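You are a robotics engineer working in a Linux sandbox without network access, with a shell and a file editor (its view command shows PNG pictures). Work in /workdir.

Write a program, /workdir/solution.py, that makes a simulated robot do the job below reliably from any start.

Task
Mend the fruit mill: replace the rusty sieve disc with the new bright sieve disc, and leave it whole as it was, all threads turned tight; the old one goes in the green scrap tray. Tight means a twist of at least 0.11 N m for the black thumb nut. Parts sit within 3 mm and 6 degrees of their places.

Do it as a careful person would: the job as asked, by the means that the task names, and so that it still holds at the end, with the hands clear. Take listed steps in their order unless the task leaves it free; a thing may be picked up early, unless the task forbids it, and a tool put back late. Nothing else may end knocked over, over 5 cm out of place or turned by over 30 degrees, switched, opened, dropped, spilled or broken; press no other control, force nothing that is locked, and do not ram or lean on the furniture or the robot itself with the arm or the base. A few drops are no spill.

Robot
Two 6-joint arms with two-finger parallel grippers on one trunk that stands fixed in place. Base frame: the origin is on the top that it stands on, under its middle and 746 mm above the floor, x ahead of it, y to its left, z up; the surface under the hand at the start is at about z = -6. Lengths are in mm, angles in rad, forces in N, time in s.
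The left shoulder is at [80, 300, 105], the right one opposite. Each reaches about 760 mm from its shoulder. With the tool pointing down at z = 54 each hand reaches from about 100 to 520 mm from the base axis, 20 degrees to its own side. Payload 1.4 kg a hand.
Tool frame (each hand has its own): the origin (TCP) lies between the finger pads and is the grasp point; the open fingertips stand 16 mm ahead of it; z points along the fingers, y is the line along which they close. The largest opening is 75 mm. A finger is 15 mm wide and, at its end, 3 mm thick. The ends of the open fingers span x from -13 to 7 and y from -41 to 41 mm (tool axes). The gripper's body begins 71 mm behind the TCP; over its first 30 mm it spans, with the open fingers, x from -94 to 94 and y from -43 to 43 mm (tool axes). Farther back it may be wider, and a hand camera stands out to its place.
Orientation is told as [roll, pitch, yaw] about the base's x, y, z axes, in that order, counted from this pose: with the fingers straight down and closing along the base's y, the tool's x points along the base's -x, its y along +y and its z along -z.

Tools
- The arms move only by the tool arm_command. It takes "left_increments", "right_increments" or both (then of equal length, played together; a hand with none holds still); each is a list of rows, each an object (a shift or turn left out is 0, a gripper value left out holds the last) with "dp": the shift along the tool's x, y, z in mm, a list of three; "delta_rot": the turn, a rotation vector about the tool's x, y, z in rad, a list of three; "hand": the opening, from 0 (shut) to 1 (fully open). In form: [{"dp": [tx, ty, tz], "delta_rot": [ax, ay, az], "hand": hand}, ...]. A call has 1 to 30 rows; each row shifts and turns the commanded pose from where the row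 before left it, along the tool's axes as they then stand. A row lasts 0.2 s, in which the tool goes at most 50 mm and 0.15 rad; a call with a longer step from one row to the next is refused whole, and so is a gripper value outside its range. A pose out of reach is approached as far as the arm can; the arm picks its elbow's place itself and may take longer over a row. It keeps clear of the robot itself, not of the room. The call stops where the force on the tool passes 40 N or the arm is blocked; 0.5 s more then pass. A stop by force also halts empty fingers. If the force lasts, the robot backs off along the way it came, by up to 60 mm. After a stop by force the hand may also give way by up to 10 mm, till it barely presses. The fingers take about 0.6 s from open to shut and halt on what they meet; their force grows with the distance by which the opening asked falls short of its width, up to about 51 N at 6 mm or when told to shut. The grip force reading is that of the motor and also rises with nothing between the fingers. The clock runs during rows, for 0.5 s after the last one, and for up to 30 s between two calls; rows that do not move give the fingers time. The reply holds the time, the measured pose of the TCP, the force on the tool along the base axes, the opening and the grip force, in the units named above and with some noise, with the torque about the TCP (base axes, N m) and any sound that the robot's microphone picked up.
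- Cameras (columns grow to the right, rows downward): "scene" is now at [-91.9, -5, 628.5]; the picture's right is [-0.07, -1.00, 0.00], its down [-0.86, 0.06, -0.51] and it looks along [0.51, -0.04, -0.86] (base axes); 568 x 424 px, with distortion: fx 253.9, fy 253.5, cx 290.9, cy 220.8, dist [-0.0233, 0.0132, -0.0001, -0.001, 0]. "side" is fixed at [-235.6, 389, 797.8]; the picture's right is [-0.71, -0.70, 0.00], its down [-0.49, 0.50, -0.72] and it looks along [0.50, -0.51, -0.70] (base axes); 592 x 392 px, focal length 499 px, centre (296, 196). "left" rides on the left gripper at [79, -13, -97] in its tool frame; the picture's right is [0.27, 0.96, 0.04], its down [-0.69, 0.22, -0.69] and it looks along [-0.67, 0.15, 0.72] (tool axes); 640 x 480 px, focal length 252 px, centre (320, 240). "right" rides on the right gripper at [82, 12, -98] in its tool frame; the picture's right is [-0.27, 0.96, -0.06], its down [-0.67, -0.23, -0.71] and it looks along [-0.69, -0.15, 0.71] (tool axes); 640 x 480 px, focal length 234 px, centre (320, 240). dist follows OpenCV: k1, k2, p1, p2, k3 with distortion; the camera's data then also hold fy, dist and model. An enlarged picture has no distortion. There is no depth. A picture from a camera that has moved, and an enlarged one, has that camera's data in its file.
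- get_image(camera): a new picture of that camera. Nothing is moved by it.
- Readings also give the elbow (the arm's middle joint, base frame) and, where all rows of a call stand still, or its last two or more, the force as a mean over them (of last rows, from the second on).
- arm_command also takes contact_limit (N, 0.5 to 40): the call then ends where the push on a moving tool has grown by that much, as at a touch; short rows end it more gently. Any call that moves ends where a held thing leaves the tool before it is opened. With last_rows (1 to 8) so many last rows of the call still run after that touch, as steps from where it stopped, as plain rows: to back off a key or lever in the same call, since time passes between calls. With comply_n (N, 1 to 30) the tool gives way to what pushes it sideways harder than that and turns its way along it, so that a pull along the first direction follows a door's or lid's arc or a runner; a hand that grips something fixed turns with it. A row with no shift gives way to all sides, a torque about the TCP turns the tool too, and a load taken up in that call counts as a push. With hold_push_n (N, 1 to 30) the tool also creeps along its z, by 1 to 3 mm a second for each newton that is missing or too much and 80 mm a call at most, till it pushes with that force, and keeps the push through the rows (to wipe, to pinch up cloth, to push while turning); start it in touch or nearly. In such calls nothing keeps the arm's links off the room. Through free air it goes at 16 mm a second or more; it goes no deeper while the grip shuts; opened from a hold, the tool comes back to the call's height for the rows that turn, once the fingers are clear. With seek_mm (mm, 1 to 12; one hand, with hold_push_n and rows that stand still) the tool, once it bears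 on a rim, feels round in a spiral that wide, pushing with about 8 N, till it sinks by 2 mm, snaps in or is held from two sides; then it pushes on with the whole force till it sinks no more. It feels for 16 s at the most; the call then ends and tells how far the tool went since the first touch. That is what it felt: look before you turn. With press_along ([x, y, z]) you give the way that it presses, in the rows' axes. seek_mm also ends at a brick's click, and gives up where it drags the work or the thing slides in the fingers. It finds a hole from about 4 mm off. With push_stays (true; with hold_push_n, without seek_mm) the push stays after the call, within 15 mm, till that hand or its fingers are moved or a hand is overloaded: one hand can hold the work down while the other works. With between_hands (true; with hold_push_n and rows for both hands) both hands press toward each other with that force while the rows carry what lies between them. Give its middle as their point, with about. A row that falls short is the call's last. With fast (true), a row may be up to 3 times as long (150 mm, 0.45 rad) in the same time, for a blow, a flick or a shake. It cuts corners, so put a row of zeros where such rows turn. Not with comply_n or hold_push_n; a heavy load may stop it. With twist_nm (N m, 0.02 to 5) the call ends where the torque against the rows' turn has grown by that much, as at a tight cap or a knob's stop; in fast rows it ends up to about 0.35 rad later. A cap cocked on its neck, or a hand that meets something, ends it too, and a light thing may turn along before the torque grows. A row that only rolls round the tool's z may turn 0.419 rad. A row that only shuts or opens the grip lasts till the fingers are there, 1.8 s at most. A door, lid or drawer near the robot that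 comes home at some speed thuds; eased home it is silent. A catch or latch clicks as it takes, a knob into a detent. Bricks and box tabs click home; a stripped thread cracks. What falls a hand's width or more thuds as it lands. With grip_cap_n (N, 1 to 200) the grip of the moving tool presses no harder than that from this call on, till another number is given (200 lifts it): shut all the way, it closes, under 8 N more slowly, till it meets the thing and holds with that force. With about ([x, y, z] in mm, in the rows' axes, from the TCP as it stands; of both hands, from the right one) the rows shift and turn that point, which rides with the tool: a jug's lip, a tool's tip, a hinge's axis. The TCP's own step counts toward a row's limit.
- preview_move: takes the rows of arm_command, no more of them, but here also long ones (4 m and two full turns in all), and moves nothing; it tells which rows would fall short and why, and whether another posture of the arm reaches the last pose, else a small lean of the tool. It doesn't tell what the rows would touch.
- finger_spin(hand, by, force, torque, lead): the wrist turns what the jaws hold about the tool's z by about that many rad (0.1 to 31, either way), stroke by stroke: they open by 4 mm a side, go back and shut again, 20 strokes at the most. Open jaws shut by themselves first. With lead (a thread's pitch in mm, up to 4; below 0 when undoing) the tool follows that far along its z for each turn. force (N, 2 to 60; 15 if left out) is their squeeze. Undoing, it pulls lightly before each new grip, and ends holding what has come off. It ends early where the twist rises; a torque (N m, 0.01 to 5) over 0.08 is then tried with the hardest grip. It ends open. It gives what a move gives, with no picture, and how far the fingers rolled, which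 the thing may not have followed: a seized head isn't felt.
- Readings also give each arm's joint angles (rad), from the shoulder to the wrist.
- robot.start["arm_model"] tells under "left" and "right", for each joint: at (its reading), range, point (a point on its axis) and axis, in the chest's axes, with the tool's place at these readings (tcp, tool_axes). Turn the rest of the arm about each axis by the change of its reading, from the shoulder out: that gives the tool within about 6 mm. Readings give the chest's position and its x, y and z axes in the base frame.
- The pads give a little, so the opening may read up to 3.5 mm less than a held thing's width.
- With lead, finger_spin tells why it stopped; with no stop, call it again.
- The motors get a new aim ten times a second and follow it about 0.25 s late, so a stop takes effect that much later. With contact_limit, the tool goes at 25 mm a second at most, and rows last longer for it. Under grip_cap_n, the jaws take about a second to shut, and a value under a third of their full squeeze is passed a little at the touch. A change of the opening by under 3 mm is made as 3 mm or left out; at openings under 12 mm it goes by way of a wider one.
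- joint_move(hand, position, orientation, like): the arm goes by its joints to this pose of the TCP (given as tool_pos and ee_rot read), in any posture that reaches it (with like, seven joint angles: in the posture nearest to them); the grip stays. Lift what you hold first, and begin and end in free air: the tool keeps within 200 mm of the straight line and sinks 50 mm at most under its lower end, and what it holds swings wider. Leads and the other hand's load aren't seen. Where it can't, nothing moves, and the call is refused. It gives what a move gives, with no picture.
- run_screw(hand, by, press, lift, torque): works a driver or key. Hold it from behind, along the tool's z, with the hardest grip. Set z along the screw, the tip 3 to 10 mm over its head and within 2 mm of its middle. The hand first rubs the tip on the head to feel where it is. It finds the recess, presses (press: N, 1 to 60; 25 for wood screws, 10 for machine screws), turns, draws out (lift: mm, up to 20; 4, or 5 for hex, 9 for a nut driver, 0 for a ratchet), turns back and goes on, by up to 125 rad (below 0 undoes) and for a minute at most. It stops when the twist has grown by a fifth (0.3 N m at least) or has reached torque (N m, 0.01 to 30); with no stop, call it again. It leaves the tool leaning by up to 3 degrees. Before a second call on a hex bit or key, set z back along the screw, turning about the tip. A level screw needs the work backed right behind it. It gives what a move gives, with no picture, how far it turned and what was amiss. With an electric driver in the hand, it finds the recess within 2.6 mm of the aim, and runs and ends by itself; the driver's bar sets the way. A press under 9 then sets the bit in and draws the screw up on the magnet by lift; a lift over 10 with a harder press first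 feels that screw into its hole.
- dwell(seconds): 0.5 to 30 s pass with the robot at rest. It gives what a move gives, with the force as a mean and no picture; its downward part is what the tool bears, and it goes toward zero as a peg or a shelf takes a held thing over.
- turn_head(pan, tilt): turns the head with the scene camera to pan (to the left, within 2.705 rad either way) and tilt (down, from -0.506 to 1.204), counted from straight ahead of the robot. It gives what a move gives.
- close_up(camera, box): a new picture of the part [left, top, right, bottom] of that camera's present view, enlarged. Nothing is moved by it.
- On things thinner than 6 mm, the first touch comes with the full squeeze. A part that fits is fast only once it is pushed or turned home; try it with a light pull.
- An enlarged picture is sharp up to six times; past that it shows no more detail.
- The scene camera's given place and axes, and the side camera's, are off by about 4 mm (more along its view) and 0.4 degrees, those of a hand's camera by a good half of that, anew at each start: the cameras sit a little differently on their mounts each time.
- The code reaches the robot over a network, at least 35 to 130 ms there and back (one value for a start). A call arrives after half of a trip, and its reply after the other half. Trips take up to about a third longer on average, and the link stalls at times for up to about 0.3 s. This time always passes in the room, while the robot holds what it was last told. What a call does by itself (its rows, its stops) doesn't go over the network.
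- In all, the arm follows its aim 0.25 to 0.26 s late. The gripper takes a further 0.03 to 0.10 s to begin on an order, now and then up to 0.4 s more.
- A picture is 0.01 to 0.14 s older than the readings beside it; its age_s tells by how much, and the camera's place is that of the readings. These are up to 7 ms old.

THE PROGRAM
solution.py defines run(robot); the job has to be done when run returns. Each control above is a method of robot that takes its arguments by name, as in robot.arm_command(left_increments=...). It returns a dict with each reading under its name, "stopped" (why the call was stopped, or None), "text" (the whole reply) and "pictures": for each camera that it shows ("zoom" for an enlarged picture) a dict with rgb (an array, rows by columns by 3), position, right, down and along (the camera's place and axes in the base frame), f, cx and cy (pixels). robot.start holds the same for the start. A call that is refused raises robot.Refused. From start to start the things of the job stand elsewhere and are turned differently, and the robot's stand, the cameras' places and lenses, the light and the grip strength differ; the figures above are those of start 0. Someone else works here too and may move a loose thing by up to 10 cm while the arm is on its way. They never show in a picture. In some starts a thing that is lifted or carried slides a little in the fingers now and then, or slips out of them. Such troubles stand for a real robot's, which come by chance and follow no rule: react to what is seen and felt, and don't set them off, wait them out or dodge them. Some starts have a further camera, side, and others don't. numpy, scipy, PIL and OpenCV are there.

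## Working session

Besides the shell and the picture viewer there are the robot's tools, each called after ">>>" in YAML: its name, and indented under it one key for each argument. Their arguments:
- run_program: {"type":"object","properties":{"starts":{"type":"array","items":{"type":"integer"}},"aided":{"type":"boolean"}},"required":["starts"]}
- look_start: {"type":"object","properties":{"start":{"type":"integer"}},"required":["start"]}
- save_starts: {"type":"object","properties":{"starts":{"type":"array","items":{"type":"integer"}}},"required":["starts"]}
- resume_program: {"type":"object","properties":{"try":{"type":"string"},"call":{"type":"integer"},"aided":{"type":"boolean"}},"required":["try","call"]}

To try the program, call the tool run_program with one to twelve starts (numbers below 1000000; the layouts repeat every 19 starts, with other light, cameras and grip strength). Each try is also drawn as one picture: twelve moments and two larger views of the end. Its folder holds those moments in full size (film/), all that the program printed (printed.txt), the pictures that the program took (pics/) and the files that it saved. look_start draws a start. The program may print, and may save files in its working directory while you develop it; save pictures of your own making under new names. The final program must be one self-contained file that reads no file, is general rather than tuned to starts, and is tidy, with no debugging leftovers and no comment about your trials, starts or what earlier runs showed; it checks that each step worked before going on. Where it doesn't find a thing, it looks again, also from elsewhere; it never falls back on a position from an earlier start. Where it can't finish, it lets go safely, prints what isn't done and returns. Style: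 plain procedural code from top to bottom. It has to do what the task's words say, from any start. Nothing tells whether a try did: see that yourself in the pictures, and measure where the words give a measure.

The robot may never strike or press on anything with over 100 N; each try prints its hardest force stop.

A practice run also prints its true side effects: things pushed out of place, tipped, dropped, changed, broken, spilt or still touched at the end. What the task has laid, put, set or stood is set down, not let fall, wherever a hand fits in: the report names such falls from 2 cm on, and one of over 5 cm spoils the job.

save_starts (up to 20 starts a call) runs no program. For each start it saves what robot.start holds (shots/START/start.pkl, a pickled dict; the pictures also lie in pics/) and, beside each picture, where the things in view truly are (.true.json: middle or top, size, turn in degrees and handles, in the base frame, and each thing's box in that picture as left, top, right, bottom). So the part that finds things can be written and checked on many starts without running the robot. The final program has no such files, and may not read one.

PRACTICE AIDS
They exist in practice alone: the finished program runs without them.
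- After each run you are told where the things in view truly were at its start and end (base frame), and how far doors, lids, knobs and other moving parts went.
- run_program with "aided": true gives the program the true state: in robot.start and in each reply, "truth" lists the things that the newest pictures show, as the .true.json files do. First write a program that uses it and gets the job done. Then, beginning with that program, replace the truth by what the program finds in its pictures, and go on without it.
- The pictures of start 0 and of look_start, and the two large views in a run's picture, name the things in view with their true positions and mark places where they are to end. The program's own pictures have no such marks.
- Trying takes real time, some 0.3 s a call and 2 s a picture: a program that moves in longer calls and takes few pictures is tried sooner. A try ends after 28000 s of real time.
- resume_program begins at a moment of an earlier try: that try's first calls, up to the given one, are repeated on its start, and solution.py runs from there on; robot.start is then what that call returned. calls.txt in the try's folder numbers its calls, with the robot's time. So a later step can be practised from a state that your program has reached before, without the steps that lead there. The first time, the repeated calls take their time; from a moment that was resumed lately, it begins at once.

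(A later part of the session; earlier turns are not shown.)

```bash
cd /workdir; cat dev/c4.py
```

```text
# ---------------------------------------------------------------- handling

SPREAD = 46.0
PALM = 73.0
BOWL_LEANS = (0.2, 0.4)
TABLE_LEANS = (0.2, 0.8)
THREAD_START = 121.5
RISE_PER_RAD = 1.25 / (2 * np.pi)


def pinch_point(thing):
    return thing["position"] + UP * thing["grip"]


def post_places(mill, thing):
    """Where the fingers are with a thing seated in the mill, and with it just over the post."""
    return [mill["position"] + UP * (height + thing["grip"]) for height in (thing["seat"], thing["hover"] + 3)]


def table_places(point):
    return [point * [1, 1, 0] + UP * height for height in (12, 75)]


def common_lean(arm, leans, *tasks):
    """The least lean of the fingers with which the hand fits at each set of places, or None."""
    for lean in np.arange(leans[0], leans[1] + 0.001, 0.04):
        if all(find_stance(arm, places, (lean,)) for places in tasks):
            return lean
    return None


def held_lean(arm):
    """The lean of the fingers at which the held thing is upright."""
    up = arm["holds"]["held"][1][:, 2]
    return np.arctan2(-up[0], -up[2])


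def held_height(arm):
    return pose_in_hand(arm)[0][2] - arm["mill"]["position"][2]


def hand_for(arm, position, yaw):
    """The pose of the hand that has the held thing upright at this position."""
    offset, turned = arm["holds"]["held"]
    axes = aimed(yaw, held_lean(arm))
    axes = turn(np.cross(axes @ turned[:, 2], UP)) @ axes
    return position - axes @ offset, axes


def has_width_of(arm, thing):
    return abs(arm["width"] - thing["width"]) < 3.5


def shut_on(arm, thing):
    grip(arm, 0, thing["squeeze"])
    say('  shut', thing['name'], state(arm))
    if not has_width_of(arm, thing):
        raise Trouble(f"the fingers missed the {thing['name']}")
    note_hold(arm, thing)


def let_go(arm):
    thing = arm["holds"]
    relax(arm)
    if thing:
        thing["position"], thing["axes"] = pose_in_hand(arm)
        arm["holds"] = thing["held"] = None
    grip(arm, SPREAD)


def check_hold(arm):
    """See how the held thing now sits in the fingers."""
    thing = arm["holds"]
    if not has_width_of(arm, thing):
        raise Trouble(f"the {thing['name']} has slipped out")
    if not sight(arm, thing, 10):
        say('  NOT SEEN IN HAND', thing['name'])
    say('   held', thing['held'][0], round(held_lean(arm), 3), thing['held'][1][1, 2].round(3))


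def pick_up(arm, thing, leans, *later):
    """Take a thing from the table, in such a way that it can be brought upright to the later places."""
    places = table_places(thing["position"])
    lean = common_lean(arm, leans, places, *later)
    if lean is None:
        raise Trouble(f"the {thing['name']} is out of the {arm['name']} hand's reach")
    yaw = stance(arm, places, (lean,))[0]
    axes = aimed(yaw, lean)
    go_above(arm, places[0], yaw, lean)
    for height, step, span in ((55, 20, 40), (22, 10, 12), (1, 4, 5)):
        glide(arm, pinch_point(thing) + UP * height, axes, step, width=SPREAD)
        if height < 50:
            settle(arm, pinch_point(thing) + UP * (height - 1), axes, 1.5, 2)
        if not sight(arm, thing, span):
            raise Trouble(f"the {thing['name']} is not where it was")
    if np.linalg.norm(tool_pose(arm)[0] - pinch_point(thing)) > 1.3:
        settle(arm, pinch_point(thing), axes, 1.0, 1)
    shut_on(arm, thing)
    glide(arm, pinch_point(thing) + UP * 40, axes, 8)


def touch_down(arm, position, axes, depth):
    """Feel downward from a pose, by depth at most, until something bears the hand."""
    give = 4 + apart(position, arm["base"]) / 55
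    for drop in np.arange(6, depth + give + 6, 6):
        glide(arm, position - UP * drop, axes, 2, shake=1.5)
        say('   down', drop, tool_pose(arm)[0] - position + UP * drop)
        if tool_pose(arm)[0][2] > position[2] - drop + give:
            return
    raise Trouble(f"nothing bears the {arm['holds']['name']}")


def lower_onto(arm, spot):
    """Stand the held thing on a level surface."""
    thing = arm["holds"]
    yaw, lean = stance(arm, table_places(spot), (held_lean(arm), held_lean(arm) + 0.1))
    go_above(arm, spot, yaw, lean)
    check_hold(arm)
    position, axes = hand_for(arm, spot + UP * (thing["below"] + 20), yaw)
    glide(arm, position, axes, 15)
    settle(arm, position, axes, 2.0, 2)
    touch_down(arm, position, axes, 45)


def leave(arm):
    """Let go of a thing that has been stood down, and see that it stays."""
    thing = arm["holds"]
    let_go(arm)
    say('  set down', thing['name'], thing['position'] - UP * thing['below'])
    position, axes = tool_pose(arm)
    glide(arm, position + UP * 40, axes, 8)
    if not sight(arm, thing, 8):
        raise Trouble(f"the {thing['name']} does not lie where it was put")


def hover_over_post(arm, yaw, lean):
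    mill, axes = arm["mill"], aimed(yaw, lean)
    go_above(arm, mill["position"], yaw, lean, width=SPREAD)
    sight_mill(arm)
    glide(arm, mill["position"] + UP * 146, axes)
    settle(arm, mill["position"] + UP * 146, axes, 1.5, 2)
    sight_mill(arm)


def sight_on_post(arm, thing, height):
    """How high a thing sits on the post, if it is there at about this height."""
    mill = arm["mill"]
    thing["position"], thing["axes"] = mill["position"] + UP * height, turn(UP * thing["bearing"])
    if not sight(arm, thing, 5) or apart(thing["position"], mill["position"]) > 4 or thing["axes"][2, 2] < np.cos(0.09):
        raise Trouble(f"the {thing['name']} is not on the post")
    say('   on post', thing['position'] - mill['position'] - UP * thing['seat'])
    return thing["position"][2] - mill["position"][2]


def grip_on_post(arm, thing, height, yaw, lean):
    """From just over the post, take hold of a thing that sits on it at this height."""
    mill, axes = arm["mill"], aimed(yaw, lean)
    point = mill["position"] + UP * max(height + thing["grip"], POST_TOP - PALM / np.cos(lean))
    glide(arm, point + UP * 3, axes, 6)
    settle(arm, point, axes, 1.0, 2)
    thing["position"] = mill["position"] + UP * height
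    shut_on(arm, thing)


def turn_to(arm, yaw, **options):
    """Turn the hand on the spot."""
    position, axes = tool_pose(arm)
    ahead = facing(arm, position)
    pivot(arm, position, wrap(yaw - ahead) - wrap(aim_of(axes)[0] - ahead), **options)


def draw_off(arm):
    """Draw the held thing up off the post."""
    thing = arm["holds"]
    position, axes = tool_pose(arm)
    for _ in range(12):
        if held_height(arm) > thing["hover"]:
            check_hold(arm)
        way = thing["hover"] - held_height(arm)
        if way < 0:
            thing["on_post"] = False
            sight_mill(arm)
            return rise(arm)
        position[2] = tool_pose(arm)[0][2] + min(way + 6, 30)
        glide(arm, position, axes, 4, shake=1.0)
        say('   up', round(position[2]), tool_pose(arm)[0] - position)
    raise Trouble(f"the {thing['name']} sticks on the post")


def put_on_post(arm, wished_yaw=None):
    """Bring the held thing over the post and lower it until the post has entered its bore."""
    thing, mill = arm["holds"], arm["mill"]
    yaw, lean = stance(arm, post_places(mill, thing), (held_lean(arm), held_lean(arm) + 0.1), wished_yaw)
    go_above(arm, mill["position"], yaw, lean)
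    for _ in range(3):
        for tolerance in (1.5, 0.7):
            check_hold(arm)
            sight_mill(arm)
            position, axes = hand_for(arm, mill["position"] + UP * thing["hover"], yaw)
            if np.linalg.norm(position - tool_pose(arm)[0]) > 5:
                glide(arm, position + UP * 2, axes, 6)
            settle(arm, position, axes, tolerance)
        say('  over post', truth(arm['robot'], thing['name'].split()[0], 'steel'))
        glide(arm, position - UP * 17, axes, 1.5, shake=1.3)
        say('  lowered', round(held_height(arm) - thing['hover'], 1), tool_pose(arm)[0] - position)
        if held_height(arm) > thing["hover"] - 8:
            follow(arm, [(position - UP * 15 + level(0.6 * k) * 0.13 * k, axes) for k in range(28)], shake=1.3)
            say('  SPIRAL', round(held_height(arm) - thing['hover'], 1), tool_pose(arm)[0] - position)
        if held_height(arm) < thing["hover"] - 8:
            thing["on_post"] = True
            return
        glide(arm, position + UP * 3, axes, 4)
    raise Trouble(f"the {thing['name']} does not go onto the post")


def seat(arm, yaw):
    """Slide the held thing down the post, leave it there and see that it sits."""
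    thing, mill = arm["holds"], arm["mill"]
    carried = aim_of(tool_pose(arm)[1])[0]
    for height in np.linspace(held_height(arm), thing["seat"] + 10, 4)[1:]:
        glide(arm, *hand_for(arm, mill["position"] + UP * height, carried), 4, shake=1.0)
        say('   slid', round(height), pose_in_hand(arm)[0] - mill['position'] - UP * height)
    turn_to(arm, yaw)
    touch_down(arm, *hand_for(arm, mill["position"] + UP * (thing["seat"] + 5), yaw), 15)
    say('  seated', held_height(arm) - thing['seat'])
    let_go(arm)
    glide(arm, mill["position"] + UP * 146, tool_pose(arm)[1], 8)
    sight_mill(arm)
    if abs(sight_on_post(arm, thing, thing["seat"]) - thing["seat"]) > 2.5:
        raise Trouble(f"the {thing['name']} has not gone all the way down")


# ---------------------------------------------------------------- the nut

def nut_strokes(arm, nut):
    """The lean, and the lowest and highest yaw, with which the hand can turn the nut."""
    places = post_places(arm["mill"], nut)
    ahead = facing(arm, places[0])
    for swing in (1.5, 1.3, 1.1, 0.9, 0.7, 0.5):
        for lean in np.arange(0.18, 0.6 - 0.25 * swing, 0.04):
            if all(hand_fits(arm, place, aimed(ahead + swing * part, lean)) for part in (0, 1, -1, 0.5, -0.5) for place in places):
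                return lean, ahead - swing, ahead + swing
    raise Trouble("the mill is out of reach")


def grip_nut_anew(arm, nut, yaw, lean):
    """Open, swing back to a yaw and shut on the nut again."""
    let_go(arm)
    turn_to(arm, yaw)
    pin_command(arm)
    sight_mill(arm)
    nut["position"], nut["axes"] = arm["mill"]["position"] + UP * nut["level"], LEVEL
    settle(arm, pinch_point(nut), aimed(yaw, lean), 1.0, 2)
    shut_on(arm, nut)


def turn_nut(arm, nut, angle, **options):
    """Turn the held nut, going along with its thread."""
    climb = np.clip(nut["level"] + angle * RISE_PER_RAD, nut["seat"], THREAD_START) - nut["level"]
    pivot(arm, tool_pose(arm)[0], angle, climb, **options)
    nut["level"] += climb


def comes_off(arm):
    """Whether the held nut follows a light pull."""
    position, axes = tool_pose(arm)
    follow(arm, [(position + UP * 8, axes)] * 6, shake=1.2)
    say('  pulled', tool_pose(arm)[0] - position, truth(arm['robot'], 'nut', 'steel'))
    return tool_pose(arm)[0][2] - position[2] > 4.0


def unscrew(arm, nut):
    lean, low, high = nut_strokes(arm, nut)
    say('strokes', lean, high - low)
    hover_over_post(arm, low, lean)
    nut["level"] = sight_on_post(arm, nut, nut["level"])
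    grip_on_post(arm, nut, nut["level"], low, lean)
    for _ in range(int(60 / (high - low))):
        turn_nut(arm, nut, high - low)
        say('  turned', state(arm))
        if nut["level"] > THREAD_START - 2 and comes_off(arm):
            return
        grip_nut_anew(arm, nut, low, lean)
    raise Trouble("the nut does not come off")


def screw_tight(arm, nut):
    lean, low, high = nut_strokes(arm, nut)
    nut["level"] = THREAD_START
    turned = 0
    y0 = truth(arm['robot'], 'steel')[0][2]
    while turned < 55:
        grip_nut_anew(arm, nut, high, lean)
        parts = 1 if turned < 31 else 12
        for _ in range(parts):
            turn_nut(arm, nut, (low - high) / parts, force=(0, 0, -3 if turned < 7 else 0))
            turned += (high - low) / parts
            T = truth(arm['robot'], 'nut', 'steel', 'crank')
            say('  screwed', round(turned, 2), state(arm), T[0][1][2], [t[2] for t in T])
            if abs(T[1][2] - y0) > 12 or abs(arm['reply'][arm['name'] + '_ft_torque'][2]) > 0.5:
                return
```

```bash
cd /workdir; cat dev/c5.py dev/steps.py dev/e11.py; cat dev/dbg.py
```

```text
# ---------------------------------------------------------------- the job

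def make_parts():
    disc = dict(fit=fit_disc, radius=58, height=14, below=4.2, grip=8.3, width=20.3, squeeze=200, seat=38.2, hover=POST_TOP + 9.2)
    parts = [dict(disc, name="rusty disc", rusty=True), dict(disc, name="bright disc", rusty=False),
             dict(name="crank", fit=fit_crank, radius=62, height=86, below=13, grip=36, width=20.8, squeeze=200, seat=52,
                  hover=POST_TOP + 5),
             dict(name="nut", fit=fit_nut, radius=16, height=14, below=0, grip=8, width=26.7, squeeze=25, seat=114,
                  hover=POST_TOP + 5, level=115)]
    return [dict(part, held=None, axes=LEVEL, bearing=0.0, on_post=part["name"] != "bright disc") for part in parts]


def find_spot(arms, table, room):
    """A bare place on the table, with this much room round it, that all these arms reach."""
    points, clearance = table[0][::2, ::2], table[1][::2, ::2]
    stretch = np.max([np.abs(np.linalg.norm(points - arm["base"], axis=2) - 300) for arm in arms], 0)
    costs = stretch + 0.2 * np.abs(points[..., 1]) - 4 * np.minimum(clearance, room + 30)
    for lean in (0.36, 0.6):
        usable = (clearance > room) & (stretch < 140 + 250 * lean) & (points[..., 0] > 100) & (np.abs(points[..., 1]) < 540)
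        for spot in points[usable][np.argsort(costs[usable])][:80:2]:
            if all(find_stance(arm, table_places(spot), (lean,)) for arm in arms):
                return spot
    raise Trouble("there is no room on the table")


def get_bearings(arms, mill, crank):
    """Find the mill, calibrate both arms on it, and see which way its handle and the crank point."""
    robot = arms[0]["robot"]
    for arm in arms:
        jump(arm, angles_for(arm, *resting_pose(arm)))
    scene = fixed_view(robot, "scene")
    score, mill["position"] = spot_mill(scene, BENCH, 400)
    say('mill', score, mill['position'])
    views = []
    for arm in arms:
        find_fingers(arm)
        survey = survey_mill(arm)
        calibrate(arm, survey)
        views += survey
        park(arm)
    mill["handle"] = red_bearing(views, mill["position"] + UP * 105, 150)
    crank["bearing"] = red_bearing(views, mill["position"] + UP * 120, KNOB[0])
    say('bearings', np.degrees([wrap(mill['handle'] + np.pi), crank['bearing']]), truth(robot, 'steel', 'crank'))
    return scene


def recover(arm):
    """After a trouble: keep hold only of what is being carried, and go clear."""
    thing = arm["holds"]
    relax(arm)
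    if not thing or thing["on_post"] or not has_width_of(arm, thing):
        let_go(arm)
    rise(arm)


def attempt(step, arm, *arguments):
    """Do a step, beginning it anew after a trouble."""
    for last in (False, False, False, False, True):
        try:
            return step(arm, *arguments)
        except (Trouble, arm["robot"].Refused) as trouble:
            if last:
                raise
            print(f"Trying again: {trouble}.")
            say('RETRY', trouble, truth(arm['robot'], 'nut', 'crank', 'rusty', 'bright', 'steel'))
            recover(arm)


def fetch(arm, thing, leans, *later):
    if arm["holds"] is not thing:
        seek(arm, thing)
        pick_up(arm, thing, leans, *later)


def move_to_spot(arm, thing, spot):
    fetch(arm, thing, TABLE_LEANS, table_places(spot))
    lower_onto(arm, spot)
    leave(arm)


def take_nut_off(arm, nut, spot):
    if nut["on_post"]:
        unscrew(arm, nut)
        draw_off(arm)
    move_to_spot(arm, nut, spot)


def lift_crank(arm, crank):
    places = post_places(arm["mill"], crank)
    for lean in np.arange(0.2, 0.65, 0.04):
        carry = hand_fits(arm, places[0], aimed(crank["bearing"], lean)) and find_stance(arm, places, (lean,), crank["bearing"])
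        if carry:
            break
    else:
        raise Trouble("the crank is out of reach")
    say('crank stance', wrap(crank['bearing'] - facing(arm, places[0])), wrap(carry[0] - crank['bearing']), lean)
    hover_over_post(arm, crank["bearing"], lean)
    sight_on_post(arm, crank, crank["seat"])
    crank["bearing"] = heading(crank["axes"][:, 0])
    grip_on_post(arm, crank, crank["seat"], crank["bearing"], lean)
    turn_to(arm, carry[0], climb=3)
    draw_off(arm)
    park(arm)


def scrap(arm, disc, tray):
    seek_tray(arm, tray)
    if disc["on_post"]:
        yaw, lean = stance(arm, post_places(arm["mill"], disc), (BOWL_LEANS[1] - 0.04, BOWL_LEANS[1]))
        hover_over_post(arm, yaw, lean)
        grip_on_post(arm, disc, sight_on_post(arm, disc, disc["seat"]), yaw, lean)
        draw_off(arm)
    fetch(arm, disc, TABLE_LEANS, table_places(tray["position"]))
    lower_onto(arm, tray["position"])
    if not lies_in_tray(arm, pose_in_hand(arm)[0]):
        raise Trouble("the scrap tray is not where it was")
    leave(arm)


def put_disc_in(arm, disc):
    fetch(arm, disc, BOWL_LEANS, post_places(arm["mill"], disc))
    put_on_post(arm)
    seat(arm, aim_of(tool_pose(arm)[1])[0])


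def put_crank_back(arm, crank):
    put_on_post(arm, crank["bearing"])
    seat(arm, crank["bearing"] + aim_of(tool_pose(arm)[1])[0] - heading(pose_in_hand(arm)[1][:, 0]))


def start_nut(arm, nut):
    fetch(arm, nut, TABLE_LEANS, post_places(arm["mill"], nut))
    put_on_post(arm)
def s_setup(S):
    robot=S['robot']; mill=dict(position=BENCH,handle=0.0)
    arms=[make_arm(robot,h,mill) for h in('left','right')]
    old,new,crank,nut=make_parts()
    scene=get_bearings(arms,mill,crank)
    tray=dict(position=spot_tray(scene)[1])
    worker,holder=sorted(arms,key=lambda a:apart(a['base'],tray['position']))
    new['position']=holder['base']+[270,0,0]
    table=bare_table(scene,mill); relay=find_spot(arms,table,70)
    table=(table[0],np.minimum(table[1],np.linalg.norm(table[0]-relay,axis=2)-70))
    turner=min(arms,key=lambda a:apart(a['base'],mill['position']))
    spot=find_spot([turner],table,40); say('spots',relay,spot,turner['name'])
    S.update(mill=mill,old=old,new=new,crank=crank,nut=nut,worker=worker,holder=holder,turner=turner,tray=tray,relay=relay,spot=spot)
def s_relay(S):
    attempt(move_to_spot,S['holder'],S['new'],S['relay']); park(S['holder']); say(truth(S['robot'],'bright'))
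def s_unscrew(S):
    attempt(take_nut_off,S['turner'],S['nut'],S['spot']); park(S['turner']); say(truth(S['robot'],'nut'))
def s_crankoff(S): attempt(lift_crank,S['holder'],S['crank'])
def s_scrap(S): attempt(scrap,S['worker'],S['old'],S['tray']); say(truth(S['robot'],'rusty','tray'))
def s_newdisc(S): attempt(put_disc_in,S['worker'],S['new']); park(S['worker']); say(truth(S['robot'],'bright','steel'))
def s_crankon(S): put_crank_back(S['holder'],S['crank']); park(S['holder']); say(truth(S['robot'],'crank','steel'))
def s_nuton(S): attempt(start_nut,S['turner'],S['nut']); say(truth(S['robot'],'nut','steel'))
def s_screw(S): screw_tight(S['turner'],S['nut']); let_go(S['turner']); park(S['turner'])
STEPS=[s_setup,s_relay,s_unscrew,s_crankoff,s_scrap,s_newdisc,s_crankon,s_nuton,s_screw]
def run(robot): run_steps(robot,STEPS)
import pickle, json, glob, sys
np.set_printoptions(precision=2,suppress=True,linewidth=220,legacy="1.25")
class Fake:
    def __init__(s,start): s.start=start
def load_start(n): return pickle.load(open(f'/workdir/shots/{n}/start.pkl','rb'))
def true_of(n):
    T={}
    for f in glob.glob(f'/workdir/shots/{n}/pics/*.true.json'):
        for t in json.load(open(f))['things']: T[t['name']]=t
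    return T
def overlay(view,items,s=1,gamma=1):
    im=cv2.resize(view['rgb'][:,:,::-1],None,fx=s,fy=s,interpolation=cv2.INTER_CUBIC)
    if gamma!=1: im=(255*(im/255.)**gamma).astype(np.uint8)
    for it in items:
        o,p,R=it[:3]; m=it[3] if len(it)>3 else None
        if callable(o): o=o(view,p,R)
        for k,u in enumerate(drawn(view,o,p,R)[0]):
            if abs(u).max()<5000: cv2.circle(im,(int((u[0]*s-.5)*16),int((u[1]*s-.5)*16)),14,(0,255,0) if m is None or m[k] else (255,0,255),-1,cv2.LINE_AA,4)
    return im
_OUT=[]
def say(*a):
    if not _OUT: _OUT.append(open('out.txt','w') if 'run' in globals() else sys.stdout)
    print(" ".join(map(str,a)).replace("array",""),file=_OUT[0],flush=True)
def tr(r,name):
    for t in r['truth']:
        if name in t['name']: return t
def truth(robot,*names):
    r=robot.get_image(camera='scene')
    return [(n,t['centre'],t['yaw'],t['tilt']) if t else (n,None) for n in names for t in [tr(r,n)]]
def state(arm):
    r=arm['reply'];h=arm['name']
    return f"t{r['time']} p{tool_pose(arm)[0]} lag{np.round((arm['command']-arm['q'])*1000).astype(int)} F{r[h+'_wrist_force']} T{r[h+'_ft_torque']} w{arm['width']} g{r[h+'_grip_force']}"+''.join(' |'+l for l in r['text'].split('\n') if 'sound' in l or 'heard' in l)
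def load_pic(path):
    d=json.load(open(path[:-4]+'.json')); d['rgb']=np.ascontiguousarray(cv2.imread(path)[:,:,::-1]); return d

class _P(pickle.Pickler):
    def persistent_id(s,o):
        if isinstance(o,Counted): return 'robot'
        if callable(o) and getattr(o,'__name__','').startswith('fit_'): return o.__name__
def dump(o,path): 
    with open(path,'wb') as f: _P(f).dump(o)
def undump(path,robot=None):
    u=pickle.Unpickler(open(path,'rb')); 
    class U(pickle.Unpickler):
        def persistent_load(s,k): return robot if k=='robot' else globals()[k]
    return U(open(path,'rb')).load()
class Counted:
    def __init__(s,robot,n=0): s.r=robot; s.n=n; s.start=robot.start; s.Refused=robot.Refused; s.last=robot.start
    def __getattr__(s,k):
        f=getattr(s.r,k)
        def g(**kw):
            s.n+=1; s.last=dict(dict(time=s.last['time']),**f(**kw))
            for l in s.last['text'].split('\n'):
                if any(w in l for w in('sound','heard','thud','click','crack')): say('SOUND',s.n,l)
            return s.last
        return g
def truth(robot,*names):
    if 'truth' not in robot.start: return ''
    r=robot.last
    if any(tr(r,n) is None for n in names): r=robot.get_image(camera='scene')
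    return [(n,t['centre'],t['yaw'],t['tilt']) if t else (n,None) for n in names for t in [tr(r,n)]]
def debug_sight(arm,thing,view,seen,span):
    n=getattr(arm['robot'],'n',0)
    say(f"   sight#{n} {thing['name']} span{span}",view.get('n'),'NONE' if seen is None else (seen[0]-thing['position'],np.degrees(turn_vector(seen[1]@thing['axes'].T)).round(1)))
    v={k:x for k,x in view.items() if k not in('rgb','image','hidden')}
    v['jpg']=cv2.imencode('.png',view['rgb'])[1]; v['hid']=cv2.imencode('.png',view['hidden'])[1]
    dump((v,thing,span,seen,tool_pose(arm,view['q']),arm['width'],arm['mill']),f"s{n:04d}_{thing['name'].split()[0]}.pkl")
def load_sight(path):
    v,*rest=undump(path); v['rgb']=cv2.imdecode(v['jpg'],1); v['hidden']=cv2.imdecode(v['hid'],0)
    v['image']=cv2.GaussianBlur(v['rgb'].astype(np.float32),(0,0),0.8); return (v,*rest)
def run_steps(robot,steps,resume=None,until=None):
    import traceback
    robot=Counted(robot); S=dict(robot=robot); first=0
    if resume:
        S=undump(resume,robot); robot.n=S['calls']; first=[f.__name__ for f in steps].index(S['step'])+1
    for f in steps[first:]:
        say('==',f.__name__,robot.n,robot.last['time'])
        try: f(S)
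        except Exception as e:
            say(traceback.format_exc()); print('FAILED',f.__name__,e); S['calls']=robot.n; dump(S,'ck_failed.pkl'); return
        S['step']=f.__name__; S['calls']=robot.n; dump(S,f'ck_{f.__name__}.pkl')
        if f.__name__==until: break
    say('== end',robot.n,robot.last['time'])
```

```bash
cd /workdir; for s in 2 4; do echo "#### $s"; grep screwed runs/019_start$s/out.txt | cut -c1-200 | sed 's/  */ /g' | tail -48; done
```

```text
#### 2
 screwed 3.0 t685.0 p[277.54 -43.9 129.98] lag[ 0 8 5 -1 1 13] F[0.5, -1.7, 2.0] T[0.21, -0.09, 0.07] w26.8 g21.7 120.0 [109.0, -73.0, -73.0]
 screwed 6.0 t705.0 p[277.27 -43.68 129.09] lag[-2 9 6 -1 10 9] F[-0.7, 0.3, 1.7] T[0.13, -0.12, 0.01] w27.0 g21.3 119.0 [-62.0, -73.0, -73.0]
 screwed 9.0 t725.1 p[277.62 -43.68 127.81] lag[-3 10 5 1 0 6] F[-3.1, -1.5, 1.2] T[-0.2, 0.01, 0.04] w26.6 g21.5 118.0 [127.0, -73.0, -73.0]
 screwed 12.0 t745.1 p[277.2 -43.49 127.69] lag[-2 -2 -4 6 -2 11] F[-1.4, -2.2, 0.0] T[-0.06, 0.11, 0.07] w26.8 g21.1 118.0 [-44.0, -73.0, -73.0]
 screwed 15.0 t765.0 p[277.53 -43.46 126.61] lag[-2 -5 -1 3 -4 10] F[-1.3, -1.6, 0.2] T[0.03, 0.04, 0.07] w27.0 g22.0 117.0 [146.0, -73.0, -73.0]
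 screwed 18.0 t784.9 p[277.43 -43.27 126.01] lag[-1 -6 -1 6 -1 13] F[0.9, 1.5, -0.1] T[-0.13, 0.1, 0.07] w26.7 g21.7 117.0 [-24.0, -73.0, -73.0]
 screwed 21.0 t805.0 p[277.31 -43.48 126.39] lag[-1 -6 1 2 -2 7] F[0.6, -1.3, -0.7] T[-0.09, 0.13, 0.03] w26.7 g21.4 116.0 [164.0, -73.0, -73.0]
 screwed 24.0 t825.0 p[277.64 -43.78 125.51] lag[-2 -5 -1 5 -5 8] F[-0.7, -2.4, 0.1] T[-0.02, 0.12, 0.07] w27.0 g23.2 115.0 [-7.0, -73.0, -73.0]
 screwed 27.0 t844.9 p[277.31 -43.43 124.51] lag[-1 -5 -2 5 2 9] F[0.9, 1.2, 0.5] T[0.01, 0.1, 0.08] w26.8 g20.9 115.0 [-177.0, -73.0, -73.0]
 screwed 30.0 t864.9 p[277.29 -43.65 124.49] lag[-2 -4 -2 3 0 11] F[-1.5, -1.8, -1.0] T[-0.01, 0.06, 0.05] w26.6 g21.8 114.0 [11.0, -73.0, -73.0]
 screwed 33.0 t884.8 p[277.63 -43.66 123.9 ] lag[-1 -3 -3 4 -3 8] F[-2.4, -2.3, -0.4] T[0.01, 0.05, 0.07] w26.8 g23.3 114.0 [-160.0, -73.0, -73.0]
 screwed 33.25 t900.3 p[278.16 -44.54 122.38] lag[ 0 -5 -2 -1 -4 10] F[-0.6, -0.1, -0.8] T[-0.07, 0.05, 0.02] w27.0 g21.0 114.0 [-174.0, -73.0, -73.0]
 screwed 33.5 t902.0 p[277.64 -43.97 122.49] lag[-2 -4 -1 -1 -2 6] F[1.9, 1.7, 0.0] T[0.0, 0.04, 0.05] w27.0 g21.9 114.0 [173.0, -73.0, -73.0]
 screwed 33.75 t903.6 p[277.82 -44.23 122.49] lag[ 0 -5 -1 -2 -2 11] F[1.8, 2.3, 0.9] T[-0.08, 0.23, 0.02] w27.0 g21.0 114.0 [159.0, -73.0, -73.0]
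 screwed 34.0 t905.3 p[277.64 -44.1 122.3 ] lag[-1 -5 -2 0 -2 9] F[1.5, 2.6, -0.2] T[-0.05, 0.1, 0.03] w27.0 g21.2 114.0 [145.0, -73.0, -73.0]
 screwed 34.25 t906.9 p[276.89 -43.69 122.41] lag[-2 -4 -1 -1 -1 6] F[2.2, 1.1, 0.7] T[-0.03, 0.19, 0.07] w27.0 g21.1 113.0 [132.0, -73.0, -73.0]
 screwed 34.5 t908.5 p[276.41 -43.31 122.52] lag[-1 -7 2 -3 0 7] F[0.2, 0.1, 1.4] T[0.03, 0.07, 0.11] w27.0 g21.4 113.0 [118.0, -73.0, -73.0]
 screwed 34.75 t910.2 p[276.45 -43.33 122.25] lag[-1 -4 -2 2 -3 10] F[-0.7, -1.7, -0.1] T[0.09, 0.03, 0.09] w27.0 g21.6 113.0 [104.0, -73.0, -73.0]
 screwed 35.0 t911.9 p[276.73 -43.45 122.19] lag[ 0 -4 -2 2 -1 10] F[1.7, 0.7, 2.2] T[0.14, 0.08, 0.01] w27.0 g21.7 113.0 [91.0, -73.0, -73.0]
 screwed 35.25 t913.5 p[276.6 -43.16 122.02] lag[-2 -5 -1 2 -2 11] F[0.5, 0.0, 2.0] T[0.11, 0.02, 0.08] w27.0 g21.1 113.0 [77.0, -73.0, -73.0]
 screwed 35.5 t915.1 p[276.48 -42.93 121.95] lag[-2 -5 -2 2 -4 8] F[1.4, 0.8, 1.7] T[0.06, 0.03, 0.1] w27.0 g20.9 113.0 [64.0, -73.0, -73.0]
 screwed 35.75 t916.8 p[276.33 -42.94 122.18] lag[-1 -3 -2 2 -3 8] F[2.1, 0.2, 1.4] T[0.04, 0.05, 0.08] w26.8 g21.1 113.0 [50.0, -73.0, -73.0]
 screwed 36.0 t918.4 p[276.76 -43.27 122.1 ] lag[ 0 -5 -2 3 -5 10] F[0.8, 0.3, 1.1] T[0.02, 0.05, 0.03] w26.8 g21.5 113.0 [37.0, -73.0, -73.0]
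 screwed 36.25 t933.8 p[277.56 -44.11 123.4 ] lag[-1 -5 -1 -1 -3 10] F[-0.9, -0.8, 0.3] T[-0.01, -0.1, 0.12] w26.8 g20.9 113.0 [23.0, -73.0, -73.0]
 screwed 36.5 t935.4 p[277.65 -44.16 123.4 ] lag[ 1 -4 0 -2 -2 10] F[0.0, 0.8, -0.2] T[0.02, -0.04, 0.04] w26.8 g21.3 113.0 [9.0, -73.0, -73.0]
 screwed 36.75 t937.1 p[277.21 -43.92 123.5 ] lag[-1 -6 2 -4 -2 9] F[0.6, 1.3, 0.7] T[-0.03, -0.04, 0.1] w26.7 g21.5 113.0 [-5.0, -73.0, -73.0]
 screwed 37.0 t938.7 p[277.04 -43.71 123.6 ] lag[-2 -5 1 -2 -4 11] F[0.7, 1.2, 0.6] T[-0.05, -0.01, 0.1] w26.7 g21.3 113.0 [-19.0, -73.0, -73.0]
 screwed 37.25 t940.4 p[277.32 -43.9 123.52] lag[ 1 -3 -2 0 -2 12] F[-0.8, -0.8, 0.0] T[-0.04, 0.0, 0.08] w26.7 g21.2 113.0 [-33.0, -73.0, -73.0]
 screwed 37.5 t942.0 p[277.5 -44.02 123.34] lag[ 0 -3 -2 2 -3 11] F[-0.3, -0.8, 0.0] T[-0.1, 0.03, 0.05] w26.7 g21.9 113.0 [-46.0, -73.0, -73.0]
 screwed 37.75 t943.6 p[277.52 -43.97 123.35] lag[-2 -5 0 0 -4 17] F[-1.1, -1.6, 0.4] T[0.01, -0.01, 0.11] w26.7 g21.6 113.0 [-60.0, -73.0, -73.0]
 screwed 38.0 t945.3 p[277.57 -43.77 123.49] lag[-3 -2 -3 5 -2 28] F[-1.7, -1.5, -0.4] T[-0.02, -0.01, 0.23] w26.7 g21.4 113.0 [-72.0, -73.0, -73.0]
 screwed 38.25 t946.9 p[278.26 -43.62 123.34] lag[-1 -1 -5 10 -1 38] F[2.2, -0.2, -0.1] T[0.08, 0.06, 0.3] w26.8 g22.2 113.0 [-79.0, -73.0, -73.0]
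 screwed 38.5 t948.6 p[278.26 -43.34 123.18] lag[-1 0 -6 9 -1 21] F[-2.8, -2.8, 0.5] T[0.11, 0.01, 0.21] w26.8 g22.0 113.0 [-79.0, -73.0, -73.0]
 screwed 38.75 t950.8 p[278.84 -43.84 123.17] lag[-1 -4 -1 6 -4 43] F[-1.0, -3.4, 1.3] T[0.15, 0.04, 0.37] w26.4 g22.8 113.0 [-82.0, -76.0, -76.0]
 screwed 39.0 t952.4 p[275.64 -43.92 123.2 ] lag[-2 -1 -6 2 7 35] F[-1.3, -0.5, 0.0] T[0.14, -0.22, 0.31] w26.6 g23.7 113.0 [-92.0, -86.0, -86.0]
#### 4
 screwed 3.0 t830.5 p[300.38 18.27 128.91] lag[ 2 10 5 5 4 -12] F[-0.6, -0.4, 1.0] T[0.1, 0.01, 0.08] w26.7 g21.5 122.0 [54.0, -117.0, -117.0]
 screwed 6.0 t853.3 p[301.43 18.99 127.96] lag[ 2 11 7 5 -3 -15] F[1.5, -1.5, 3.2] T[-0.02, -0.02, 0.07] w26.7 g20.9 121.0 [-118.0, -117.0, -117.0]
 screwed 9.0 t876.0 p[300.81 18.21 127.9 ] lag[ 1 12 3 5 1 -12] F[-1.8, -0.1, 2.6] T[-0.08, -0.07, 0.12] w27.0 g22.5 121.0 [71.0, -117.0, -117.0]
 screwed 12.0 t898.4 p[301.63 18.78 128.06] lag[ 1 -3 2 -3 2 -14] F[1.1, -0.5, 0.5] T[0.0, -0.1, 0.11] w27.0 g21.7 120.0 [-99.0, -117.0, -117.0]
 screwed 15.0 t917.7 p[301.12 18.4 126.59] lag[ 2 2 -6 3 10 -12] F[0.2, -1.9, 0.3] T[0.2, 0.21, 0.09] w26.7 g21.2 119.0 [90.0, -117.0, -117.0]
 screwed 18.0 t940.1 p[301.41 18.8 126.22] lag[ 1 -1 -4 1 4 -17] F[-2.1, 1.2, -0.6] T[0.02, -0.01, 0.08] w27.0 g21.4 119.0 [-80.0, -117.0, -117.0]
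 screwed 21.0 t959.4 p[301.17 18.37 126.23] lag[ 1 -1 -6 3 7 -18] F[-2.1, 1.4, -0.3] T[0.12, 0.03, 0.11] w27.0 g22.0 118.0 [111.0, -117.0, -117.0]
 screwed 24.0 t978.7 p[301.34 18.64 127.23] lag[ 0 0 -1 0 4 -14] F[-0.1, -1.4, -0.1] T[0.15, 0.04, 0.09] w26.7 g20.5 118.0 [-60.0, -117.0, -117.0]
 screwed 27.0 t998.0 p[301.36 19.18 125.44] lag[ 1 -1 0 -2 4 -11] F[-2.6, 2.7, -0.3] T[0.1, 0.0, 0.11] w27.0 g21.9 117.0 [129.0, -117.0, -117.0]
 screwed 30.0 t1020.6 p[301.56 18.65 124. ] lag[ 1 -2 2 -4 1 -14] F[1.0, -1.7, 1.6] T[0.07, 0.03, 0.08] w27.0 g22.1 117.0 [-41.0, -117.0, -116.0]
 screwed 33.0 t1039.9 p[301.63 18.87 123.84] lag[ 1 0 1 -3 3 -10] F[-1.2, 1.0, -0.8] T[-0.03, -0.12, 0.09] w26.7 g21.3 116.0 [149.0, -117.0, -116.0]
 screwed 33.25 t1054.9 p[302.54 18.32 123.22] lag[ -2 -5 4 -6 -4 -13] F[-0.6, -0.5, 0.7] T[0.22, 0.1, 0.09] w27.0 g22.6 116.0 [135.0, -117.0, -116.0]
 screwed 33.5 t1056.5 p[302.77 18.28 123.2 ] lag[ 0 -3 2 -3 0 -12] F[-1.0, -1.6, 0.6] T[0.23, -0.04, 0.07] w27.0 g22.3 116.0 [121.0, -117.0, -116.0]
 screwed 33.75 t1058.1 p[302.87 18.53 123.5 ] lag[ 0 -1 0 -3 0 -13] F[-0.7, -0.6, -1.2] T[0.13, -0.05, 0.08] w27.0 g22.1 116.0 [108.0, -117.0, -116.0]
 screwed 34.0 t1059.8 p[302.91 18.67 123.51] lag[ -1 -2 1 -3 -3 -16] F[-2.4, 1.0, -0.1] T[0.2, -0.13, 0.12] w27.0 g21.9 116.0 [95.0, -117.0, -116.0]
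 screwed 34.25 t1061.3 p[302.76 18.69 123.71] lag[ 0 1 -3 1 0 -12] F[-2.4, 0.4, 0.2] T[0.21, -0.11, 0.13] w27.0 g22.3 116.0 [81.0, -117.0, -116.0]
 screwed 34.5 t1062.9 p[302.65 18.89 123.72] lag[ 0 1 -3 2 -1 -12] F[-2.7, 0.4, 0.1] T[0.17, -0.18, 0.11] w27.0 g21.5 116.0 [67.0, -117.0, -116.0]
 screwed 34.75 t1064.5 p[302.3 18.59 123.38] lag[ -3 4 -9 8 -5 -13] F[-2.9, 0.9, 0.2] T[0.12, -0.24, 0.11] w27.0 g22.1 116.0 [53.0, -117.0, -116.0]
 screwed 35.0 t1066.1 p[302.01 18.19 123.06] lag[ -1 3 -8 9 0 -13] F[-1.6, 0.6, 0.5] T[0.1, -0.2, 0.08] w27.0 g22.1 116.0 [40.0, -117.0, -116.0]
 screwed 35.25 t1067.6 p[301.13 17.73 123.17] lag[ -2 4 -8 7 1 -14] F[-2.5, 2.3, -0.3] T[0.04, -0.1, 0.11] w27.0 g22.5 116.0 [26.0, -117.0, -116.0]
 screwed 35.5 t1069.2 p[301.02 17.48 122.98] lag[ -1 5 -10 11 1 -13] F[-2.8, 3.6, 0.0] T[0.05, -0.02, 0.1] w27.0 g22.5 115.0 [12.0, -117.0, -116.0]
 screwed 35.75 t1070.8 p[300.94 17.73 122.98] lag[ 2 2 -5 5 4 -11] F[-3.0, 2.0, 0.5] T[-0.04, -0.13, 0.05] w27.0 g22.1 115.0 [-2.0, -117.0, -116.0]
 screwed 36.0 t1072.3 p[300.87 18.03 123. ] lag[ 1 -4 3 -3 3 -10] F[1.5, -0.9, -0.1] T[-0.03, -0.12, 0.07] w27.0 g22.1 115.0 [-15.0, -117.0, -116.0]
 screwed 36.25 t1090.2 p[300.87 17.18 122.15] lag[ -3 -5 5 -10 -5 -9] F[1.9, -4.9, 3.1] T[0.06, 0.01, 0.1] w27.0 g22.0 115.0 [-28.0, -117.0, -116.0]
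 screwed 36.5 t1091.8 p[300.39 17.41 122.28] lag[ -2 -5 5 -12 -2 -11] F[0.5, -1.5, 0.3] T[0.05, -0.05, 0.07] w26.7 g21.7 115.0 [-42.0, -117.0, -116.0]
 screwed 36.75 t1093.3 p[299.87 17.89 122.4 ] lag[ 0 -2 1 -8 1 -9] F[-0.3, -0.5, -0.1] T[0.09, -0.05, 0.1] w27.0 g21.6 115.0 [-55.0, -117.0, -116.0]
 screwed 37.0 t1094.9 p[299.92 18.13 122.4 ] lag[ 0 -1 1 -5 -3 -12] F[0.7, -1.7, 0.2] T[0.27, 0.0, 0.11] w26.7 g22.2 115.0 [-68.0, -117.0, -116.0]
 screwed 37.25 t1096.5 p[299.62 18.23 122.37] lag[ -2 1 -2 -2 -4 -10] F[0.7, -1.8, 0.4] T[0.21, -0.04, 0.05] w26.7 g21.2 115.0 [-82.0, -117.0, -116.0]
 screwed 37.5 t1098.0 p[300.15 18.75 122.14] lag[ 1 0 -2 -1 -4 -11] F[-2.0, 1.6, -0.5] T[0.22, -0.07, 0.09] w26.7 g21.4 115.0 [-95.0, -117.0, -116.0]
 screwed 37.75 t1099.6 p[300.48 19.3 121.98] lag[ 1 3 -6 2 -3 -11] F[-1.4, 1.1, 0.2] T[0.15, -0.14, 0.13] w26.7 g21.4 115.0 [-109.0, -117.0, -116.0]
 screwed 38.0 t1101.2 p[300.55 19.42 121.81] lag[ -1 3 -6 4 -6 -23] F[-1.4, 2.3, 0.5] T[0.07, -0.05, 0.18] w26.7 g20.3 115.0 [-120.0, -117.0, -116.0]
 screwed 38.25 t1102.7 p[300.45 19.59 121.95] lag[ 0 5 -8 6 -4 -29] F[-1.6, 1.0, -0.3] T[0.15, -0.12, 0.27] w26.7 g21.0 115.0 [-132.0, -117.0, -116.0]
 screwed 38.5 t1104.6 p[301.1 20.27 121.85] lag[ 2 2 -4 6 -8 -44] F[-2.6, 1.5, -0.2] T[0.08, -0.03, 0.4] w26.7 g21.1 115.0 [-137.0, -117.0, -116.0]
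 screwed 38.75 t1106.2 p[301.15 18.75 121.76] lag[ 2 0 -2 8 5 -35] F[-1.8, 0.5, 0.3] T[0.04, -0.09, 0.31] w27.0 g22.6 115.0 [-137.0, -117.0, -116.0]
 screwed 39.0 t1108.3 p[300.63 16.81 122.19] lag[ 1 -3 5 4 8 -40] F[-0.2, -1.6, 0.4] T[-0.01, -0.23, 0.37] w26.4 g21.3 115.0 [-137.0, -117.0, -116.0]
 screwed 39.25 t1126.9 p[303.35 18.12 122.15] lag[ -1 -2 1 -7 -12 -51] F[0.9, -2.8, 0.7] T[0.12, 0.07, 0.42] w26.4 g21.7 115.0 [-137.0, -117.0, -116.0]
 screwed 39.5 t1128.4 p[303.17 17.92 121.98] lag[ 1 -6 4 -11 -2 -35] F[2.6, -3.4, 3.3] T[0.13, 0.06, 0.29] w27.0 g24.6 115.0 [-138.0, -118.0, -117.0]
 screwed 39.75 t1130.0 p[304.27 17.56 122.01] lag[ 1 -2 -1 0 -6 -28] F[1.1, -2.4, 1.4] T[0.28, 0.01, 0.23] w26.7 g22.1 115.0 [-138.0, -118.0, -117.0]
 screwed 40.0 t1131.5 p[302.56 18.06 121.63] lag[ 1 -3 -2 -10 -2 -42] F[-1.9, 0.2, 0.3] T[0.19, -0.02, 0.42] w26.7 g22.5 115.0 [-144.0, -124.0, -123.0]
 screwed 40.25 t1133.1 p[300.47 19.41 121.7 ] lag[ 2 0 -4 -10 -3 -45] F[-3.2, 1.2, 0.4] T[0.26, -0.01, 0.35] w27.0 g23.6 115.0 [-151.0, -131.0, -130.0]
```

```bash
cd /workdir; for s in 0 2 3 4 6 8; do echo "#### $s"; grep -E "^==|RETRY|SPIRAL|STOP|SOUND|NOT SEEN|PIN REF|green round|^tray|bearings|spots|crank stance|strokes" runs/019_start$s/out.txt | cut -c1-220 | sed 's/  */ /g'; done
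```

```text
#### 0
== s_setup 0 0.0
bearings [-50. -50.] [('steel', [329.0, -112.0, 57.0], -51.0, 0), ('crank', [364.0, -154.0, 83.0], -51.0, 1)]
tray 0.9095151 [ 432. -368. 14.]
spots [148. -80. 0.] [132. 48. 0.] right
== s_relay 39 62.3
== s_unscrew 82 142.0
strokes 0.18 3.0
== s_crankoff 215 459.4
crank stance 0.11201623945253569 0.0 0.56
RETRY the left hand cannot reach [ 351. -142. 170.] [('nut', [134.0, 41.0, 1.0], -26.0, 0), ('crank', [363.0, -153.0, 155.0], -51.0, 1), ('rusty', [356.0, -145.0, 37.0], -50.0, 0), ('bright', [152.0, -80.0, 3.0], -43.0,
crank stance 0.1272166829955994 0.0 0.56
RETRY the crank is not on the post [('nut', [134.0, 41.0, 1.0], -26.0, 0), ('crank', [378.0, -171.0, 131.0], -52.0, 48), ('rusty', [355.0, -144.0, 37.0], -50.0, 0), ('bright', [152.0, -80.0, 3.0], -43.0, 0), ('steel', [3
crank stance 0.12739517288070434 0.0 0.56
RETRY the crank is not on the post [('nut', [134.0, 41.0, 1.0], -26.0, 0), ('crank', [378.0, -171.0, 131.0], -52.0, 48), ('rusty', [355.0, -144.0, 37.0], -50.0, 0), ('bright', [152.0, -80.0, 3.0], -43.0, 0), ('steel', [3
crank stance 0.12674221524814477 0.0 0.56
RETRY the crank is not on the post [('nut', [134.0, 41.0, 1.0], -26.0, 0), ('crank', [378.0, -171.0, 131.0], -52.0, 48), ('rusty', [355.0, -144.0, 37.0], -50.0, 0), ('bright', [152.0, -80.0, 3.0], -43.0, 0), ('steel', [3
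crank stance 0.12706160641389008 0.0 0.56
#### 2
== s_setup 0 0.0
bearings [-72. -74.] [('steel', [263.0, -8.0, 55.0], -74.0, 0), ('crank', [278.0, -61.0, 80.0], -74.0, 1)]
tray 0.35987893 [ 280. -348. 14.]
spots [132. 88. 0.] [108. -88. 0.] right
== s_relay 36 57.8
== s_unscrew 69 124.2
strokes 0.18 3.0
== s_crankoff 171 365.2
crank stance -0.28364903973985234 0.20000000000000018 0.2
== s_scrap 189 405.3
tray 0.8689097 [ 268. -352. 14.]
 green round it 0.8316831683168316 0.8416666666666667
== s_newdisc 230 479.4
== s_crankon 271 559.2
== s_nuton 297 610.6
 SPIRAL -9.9 [ 0.41 0.95 -9.86]
== s_screw 324 667.4
== end 454 961.7
#### 3
== s_setup 0 0.0
bearings [-157. -158.] [('steel', [299.0, 53.0, 60.0], -158.0, 0), ('crank', [248.0, 33.0, 86.0], -158.0, 1)]
tray 0.86281604 [ 256. -272. 14.]
spots [116. -96. 0.] [476. 176. 0.] left
== s_relay 36 54.7
== s_unscrew 69 119.2
strokes 0.18 3.0
== s_crankoff 201 430.0
crank stance -1.8137396444146332 1.0 0.2
== s_scrap 222 478.1
tray 0.8645869 [ 252. -276. 14.]
 green round it 0.8118811881188119 0.8416666666666667
== s_newdisc 259 542.6
== s_crankon 302 625.7
#### 4
== s_setup 0 0.0
bearings [-116. -117.] [('steel', [325.0, 57.0, 57.0], -117.0, 0), ('crank', [300.0, 8.0, 82.0], -117.0, 1)]
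tray 0.8349377 [ 292. -264. 14.]
spots [140. -96. 0.] [132. 56. 0.] left
== s_relay 37 56.3
== s_unscrew 70 122.9
strokes 0.18 3.0
== s_crankoff 205 442.1
crank stance -1.1773267844618829 0.19999999999999973 0.2
== s_scrap 226 486.1
tray 0.86474663 [ 280. -268. 14.]
 green round it 0.8137254901960784 0.85
== s_newdisc 269 563.2
== s_crankon 313 649.6
== s_nuton 341 705.4
RETRY the nut is not where it was [('nut', [135.0, 58.0, 1.0], 177.0, 0), ('crank', [300.0, 8.0, 82.0], -117.0, 1), ('rusty', [289.0, -272.0, 7.0], 165.0, 0), ('bright', [306.0, 20.0, 37.0], -72.0, 0), ('steel', [324.0, 
RETRY the nut is not where it was [('nut', [135.0, 58.0, 1.0], 177.0, 0), ('crank', [300.0, 8.0, 82.0], -117.0, 1), ('rusty', [289.0, -272.0, 7.0], 165.0, 0), ('bright', [306.0, 20.0, 37.0], -72.0, 0), ('steel', [324.0, 
RETRY the nut is not where it was [('nut', [135.0, 58.0, 1.0], 177.0, 0), ('crank', [300.0, 8.0, 82.0], -117.0, 1), ('rusty', [289.0, -272.0, 7.0], 165.0, 0), ('bright', [306.0, 20.0, 37.0], -72.0, 0), ('steel', [324.0, 
RETRY the nut is not where it was [('nut', [135.0, 58.0, 1.0], 177.0, 0), ('crank', [300.0, 8.0, 82.0], -117.0, 1), ('rusty', [289.0, -272.0, 7.0], 165.0, 0), ('bright', [306.0, 20.0, 37.0], -72.0, 0), ('steel', [324.0, 
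== s_screw 415 810.2
== end 565 1142.8
#### 6
== s_setup 0 0.0
bearings [-30. -34.] [('steel', [289.0, 66.0, 57.0], -34.0, 0), ('crank', [335.0, 35.0, 82.0], -34.0, 1)]
tray 0.8516779 [ 320. -244. 14.]
spots [156. -88. 0.] [348. 224. 0.] left
== s_relay 36 55.1
== s_unscrew 70 125.5
strokes 0.18 3.0
== s_crankoff 195 415.4
crank stance 0.2077504904197185 0.0 0.2
== s_scrap 213 451.2
tray 0.85748225 [ 316. -244. 14.]
 green round it 0.9603960396039604 0.8416666666666667
== s_newdisc 253 524.0
== s_crankon 296 602.3
== s_nuton 322 652.0
 SPIRAL -9.8 [-0.19 -1.88 -9.82]
== s_screw 349 702.4
== end 494 1015.5
#### 8
== s_setup 0 0.0
bearings [-59. -60.] [('steel', [300.0, -32.0, 54.0], -59.0, 0), ('crank', [328.0, -79.0, 79.0], -59.0, 1)]
tray 0.8389848 [ 404. -280. 14.]
spots [156. 0. 0.] [ 164. -136. 0.] right
== s_relay 36 53.3
== s_unscrew 69 118.1
strokes 0.18 3.0
== s_crankoff 179 370.9
crank stance -0.09163878404641679 0.0 0.36000000000000004
== s_scrap 197 408.9
tray 0.8590509 [ 400. -280. 14.]
 green round it 0.8952380952380953 0.875
== s_newdisc 242 481.9
STOP stopped in row 5 (right hand): the held thing left the tool; the commanded pose is now the measured one ["right joints allow a turn about the tool's z of: [2.269, -1.92]", 'stopped in row 5 (right hand): the held th
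RETRY the right arm was stopped: stopped in row 5 (right hand): the held thing left the tool; the commanded pose is now the measured one [('nut', [165.0, -133.0, -2.0], -38.0, 0), ('crank', [212.0, 498.0, 204.0], 51.0, 5
== s_crankon 303 584.0
== s_nuton 332 645.3
== s_screw 361 703.5
== end 493 993.3
```

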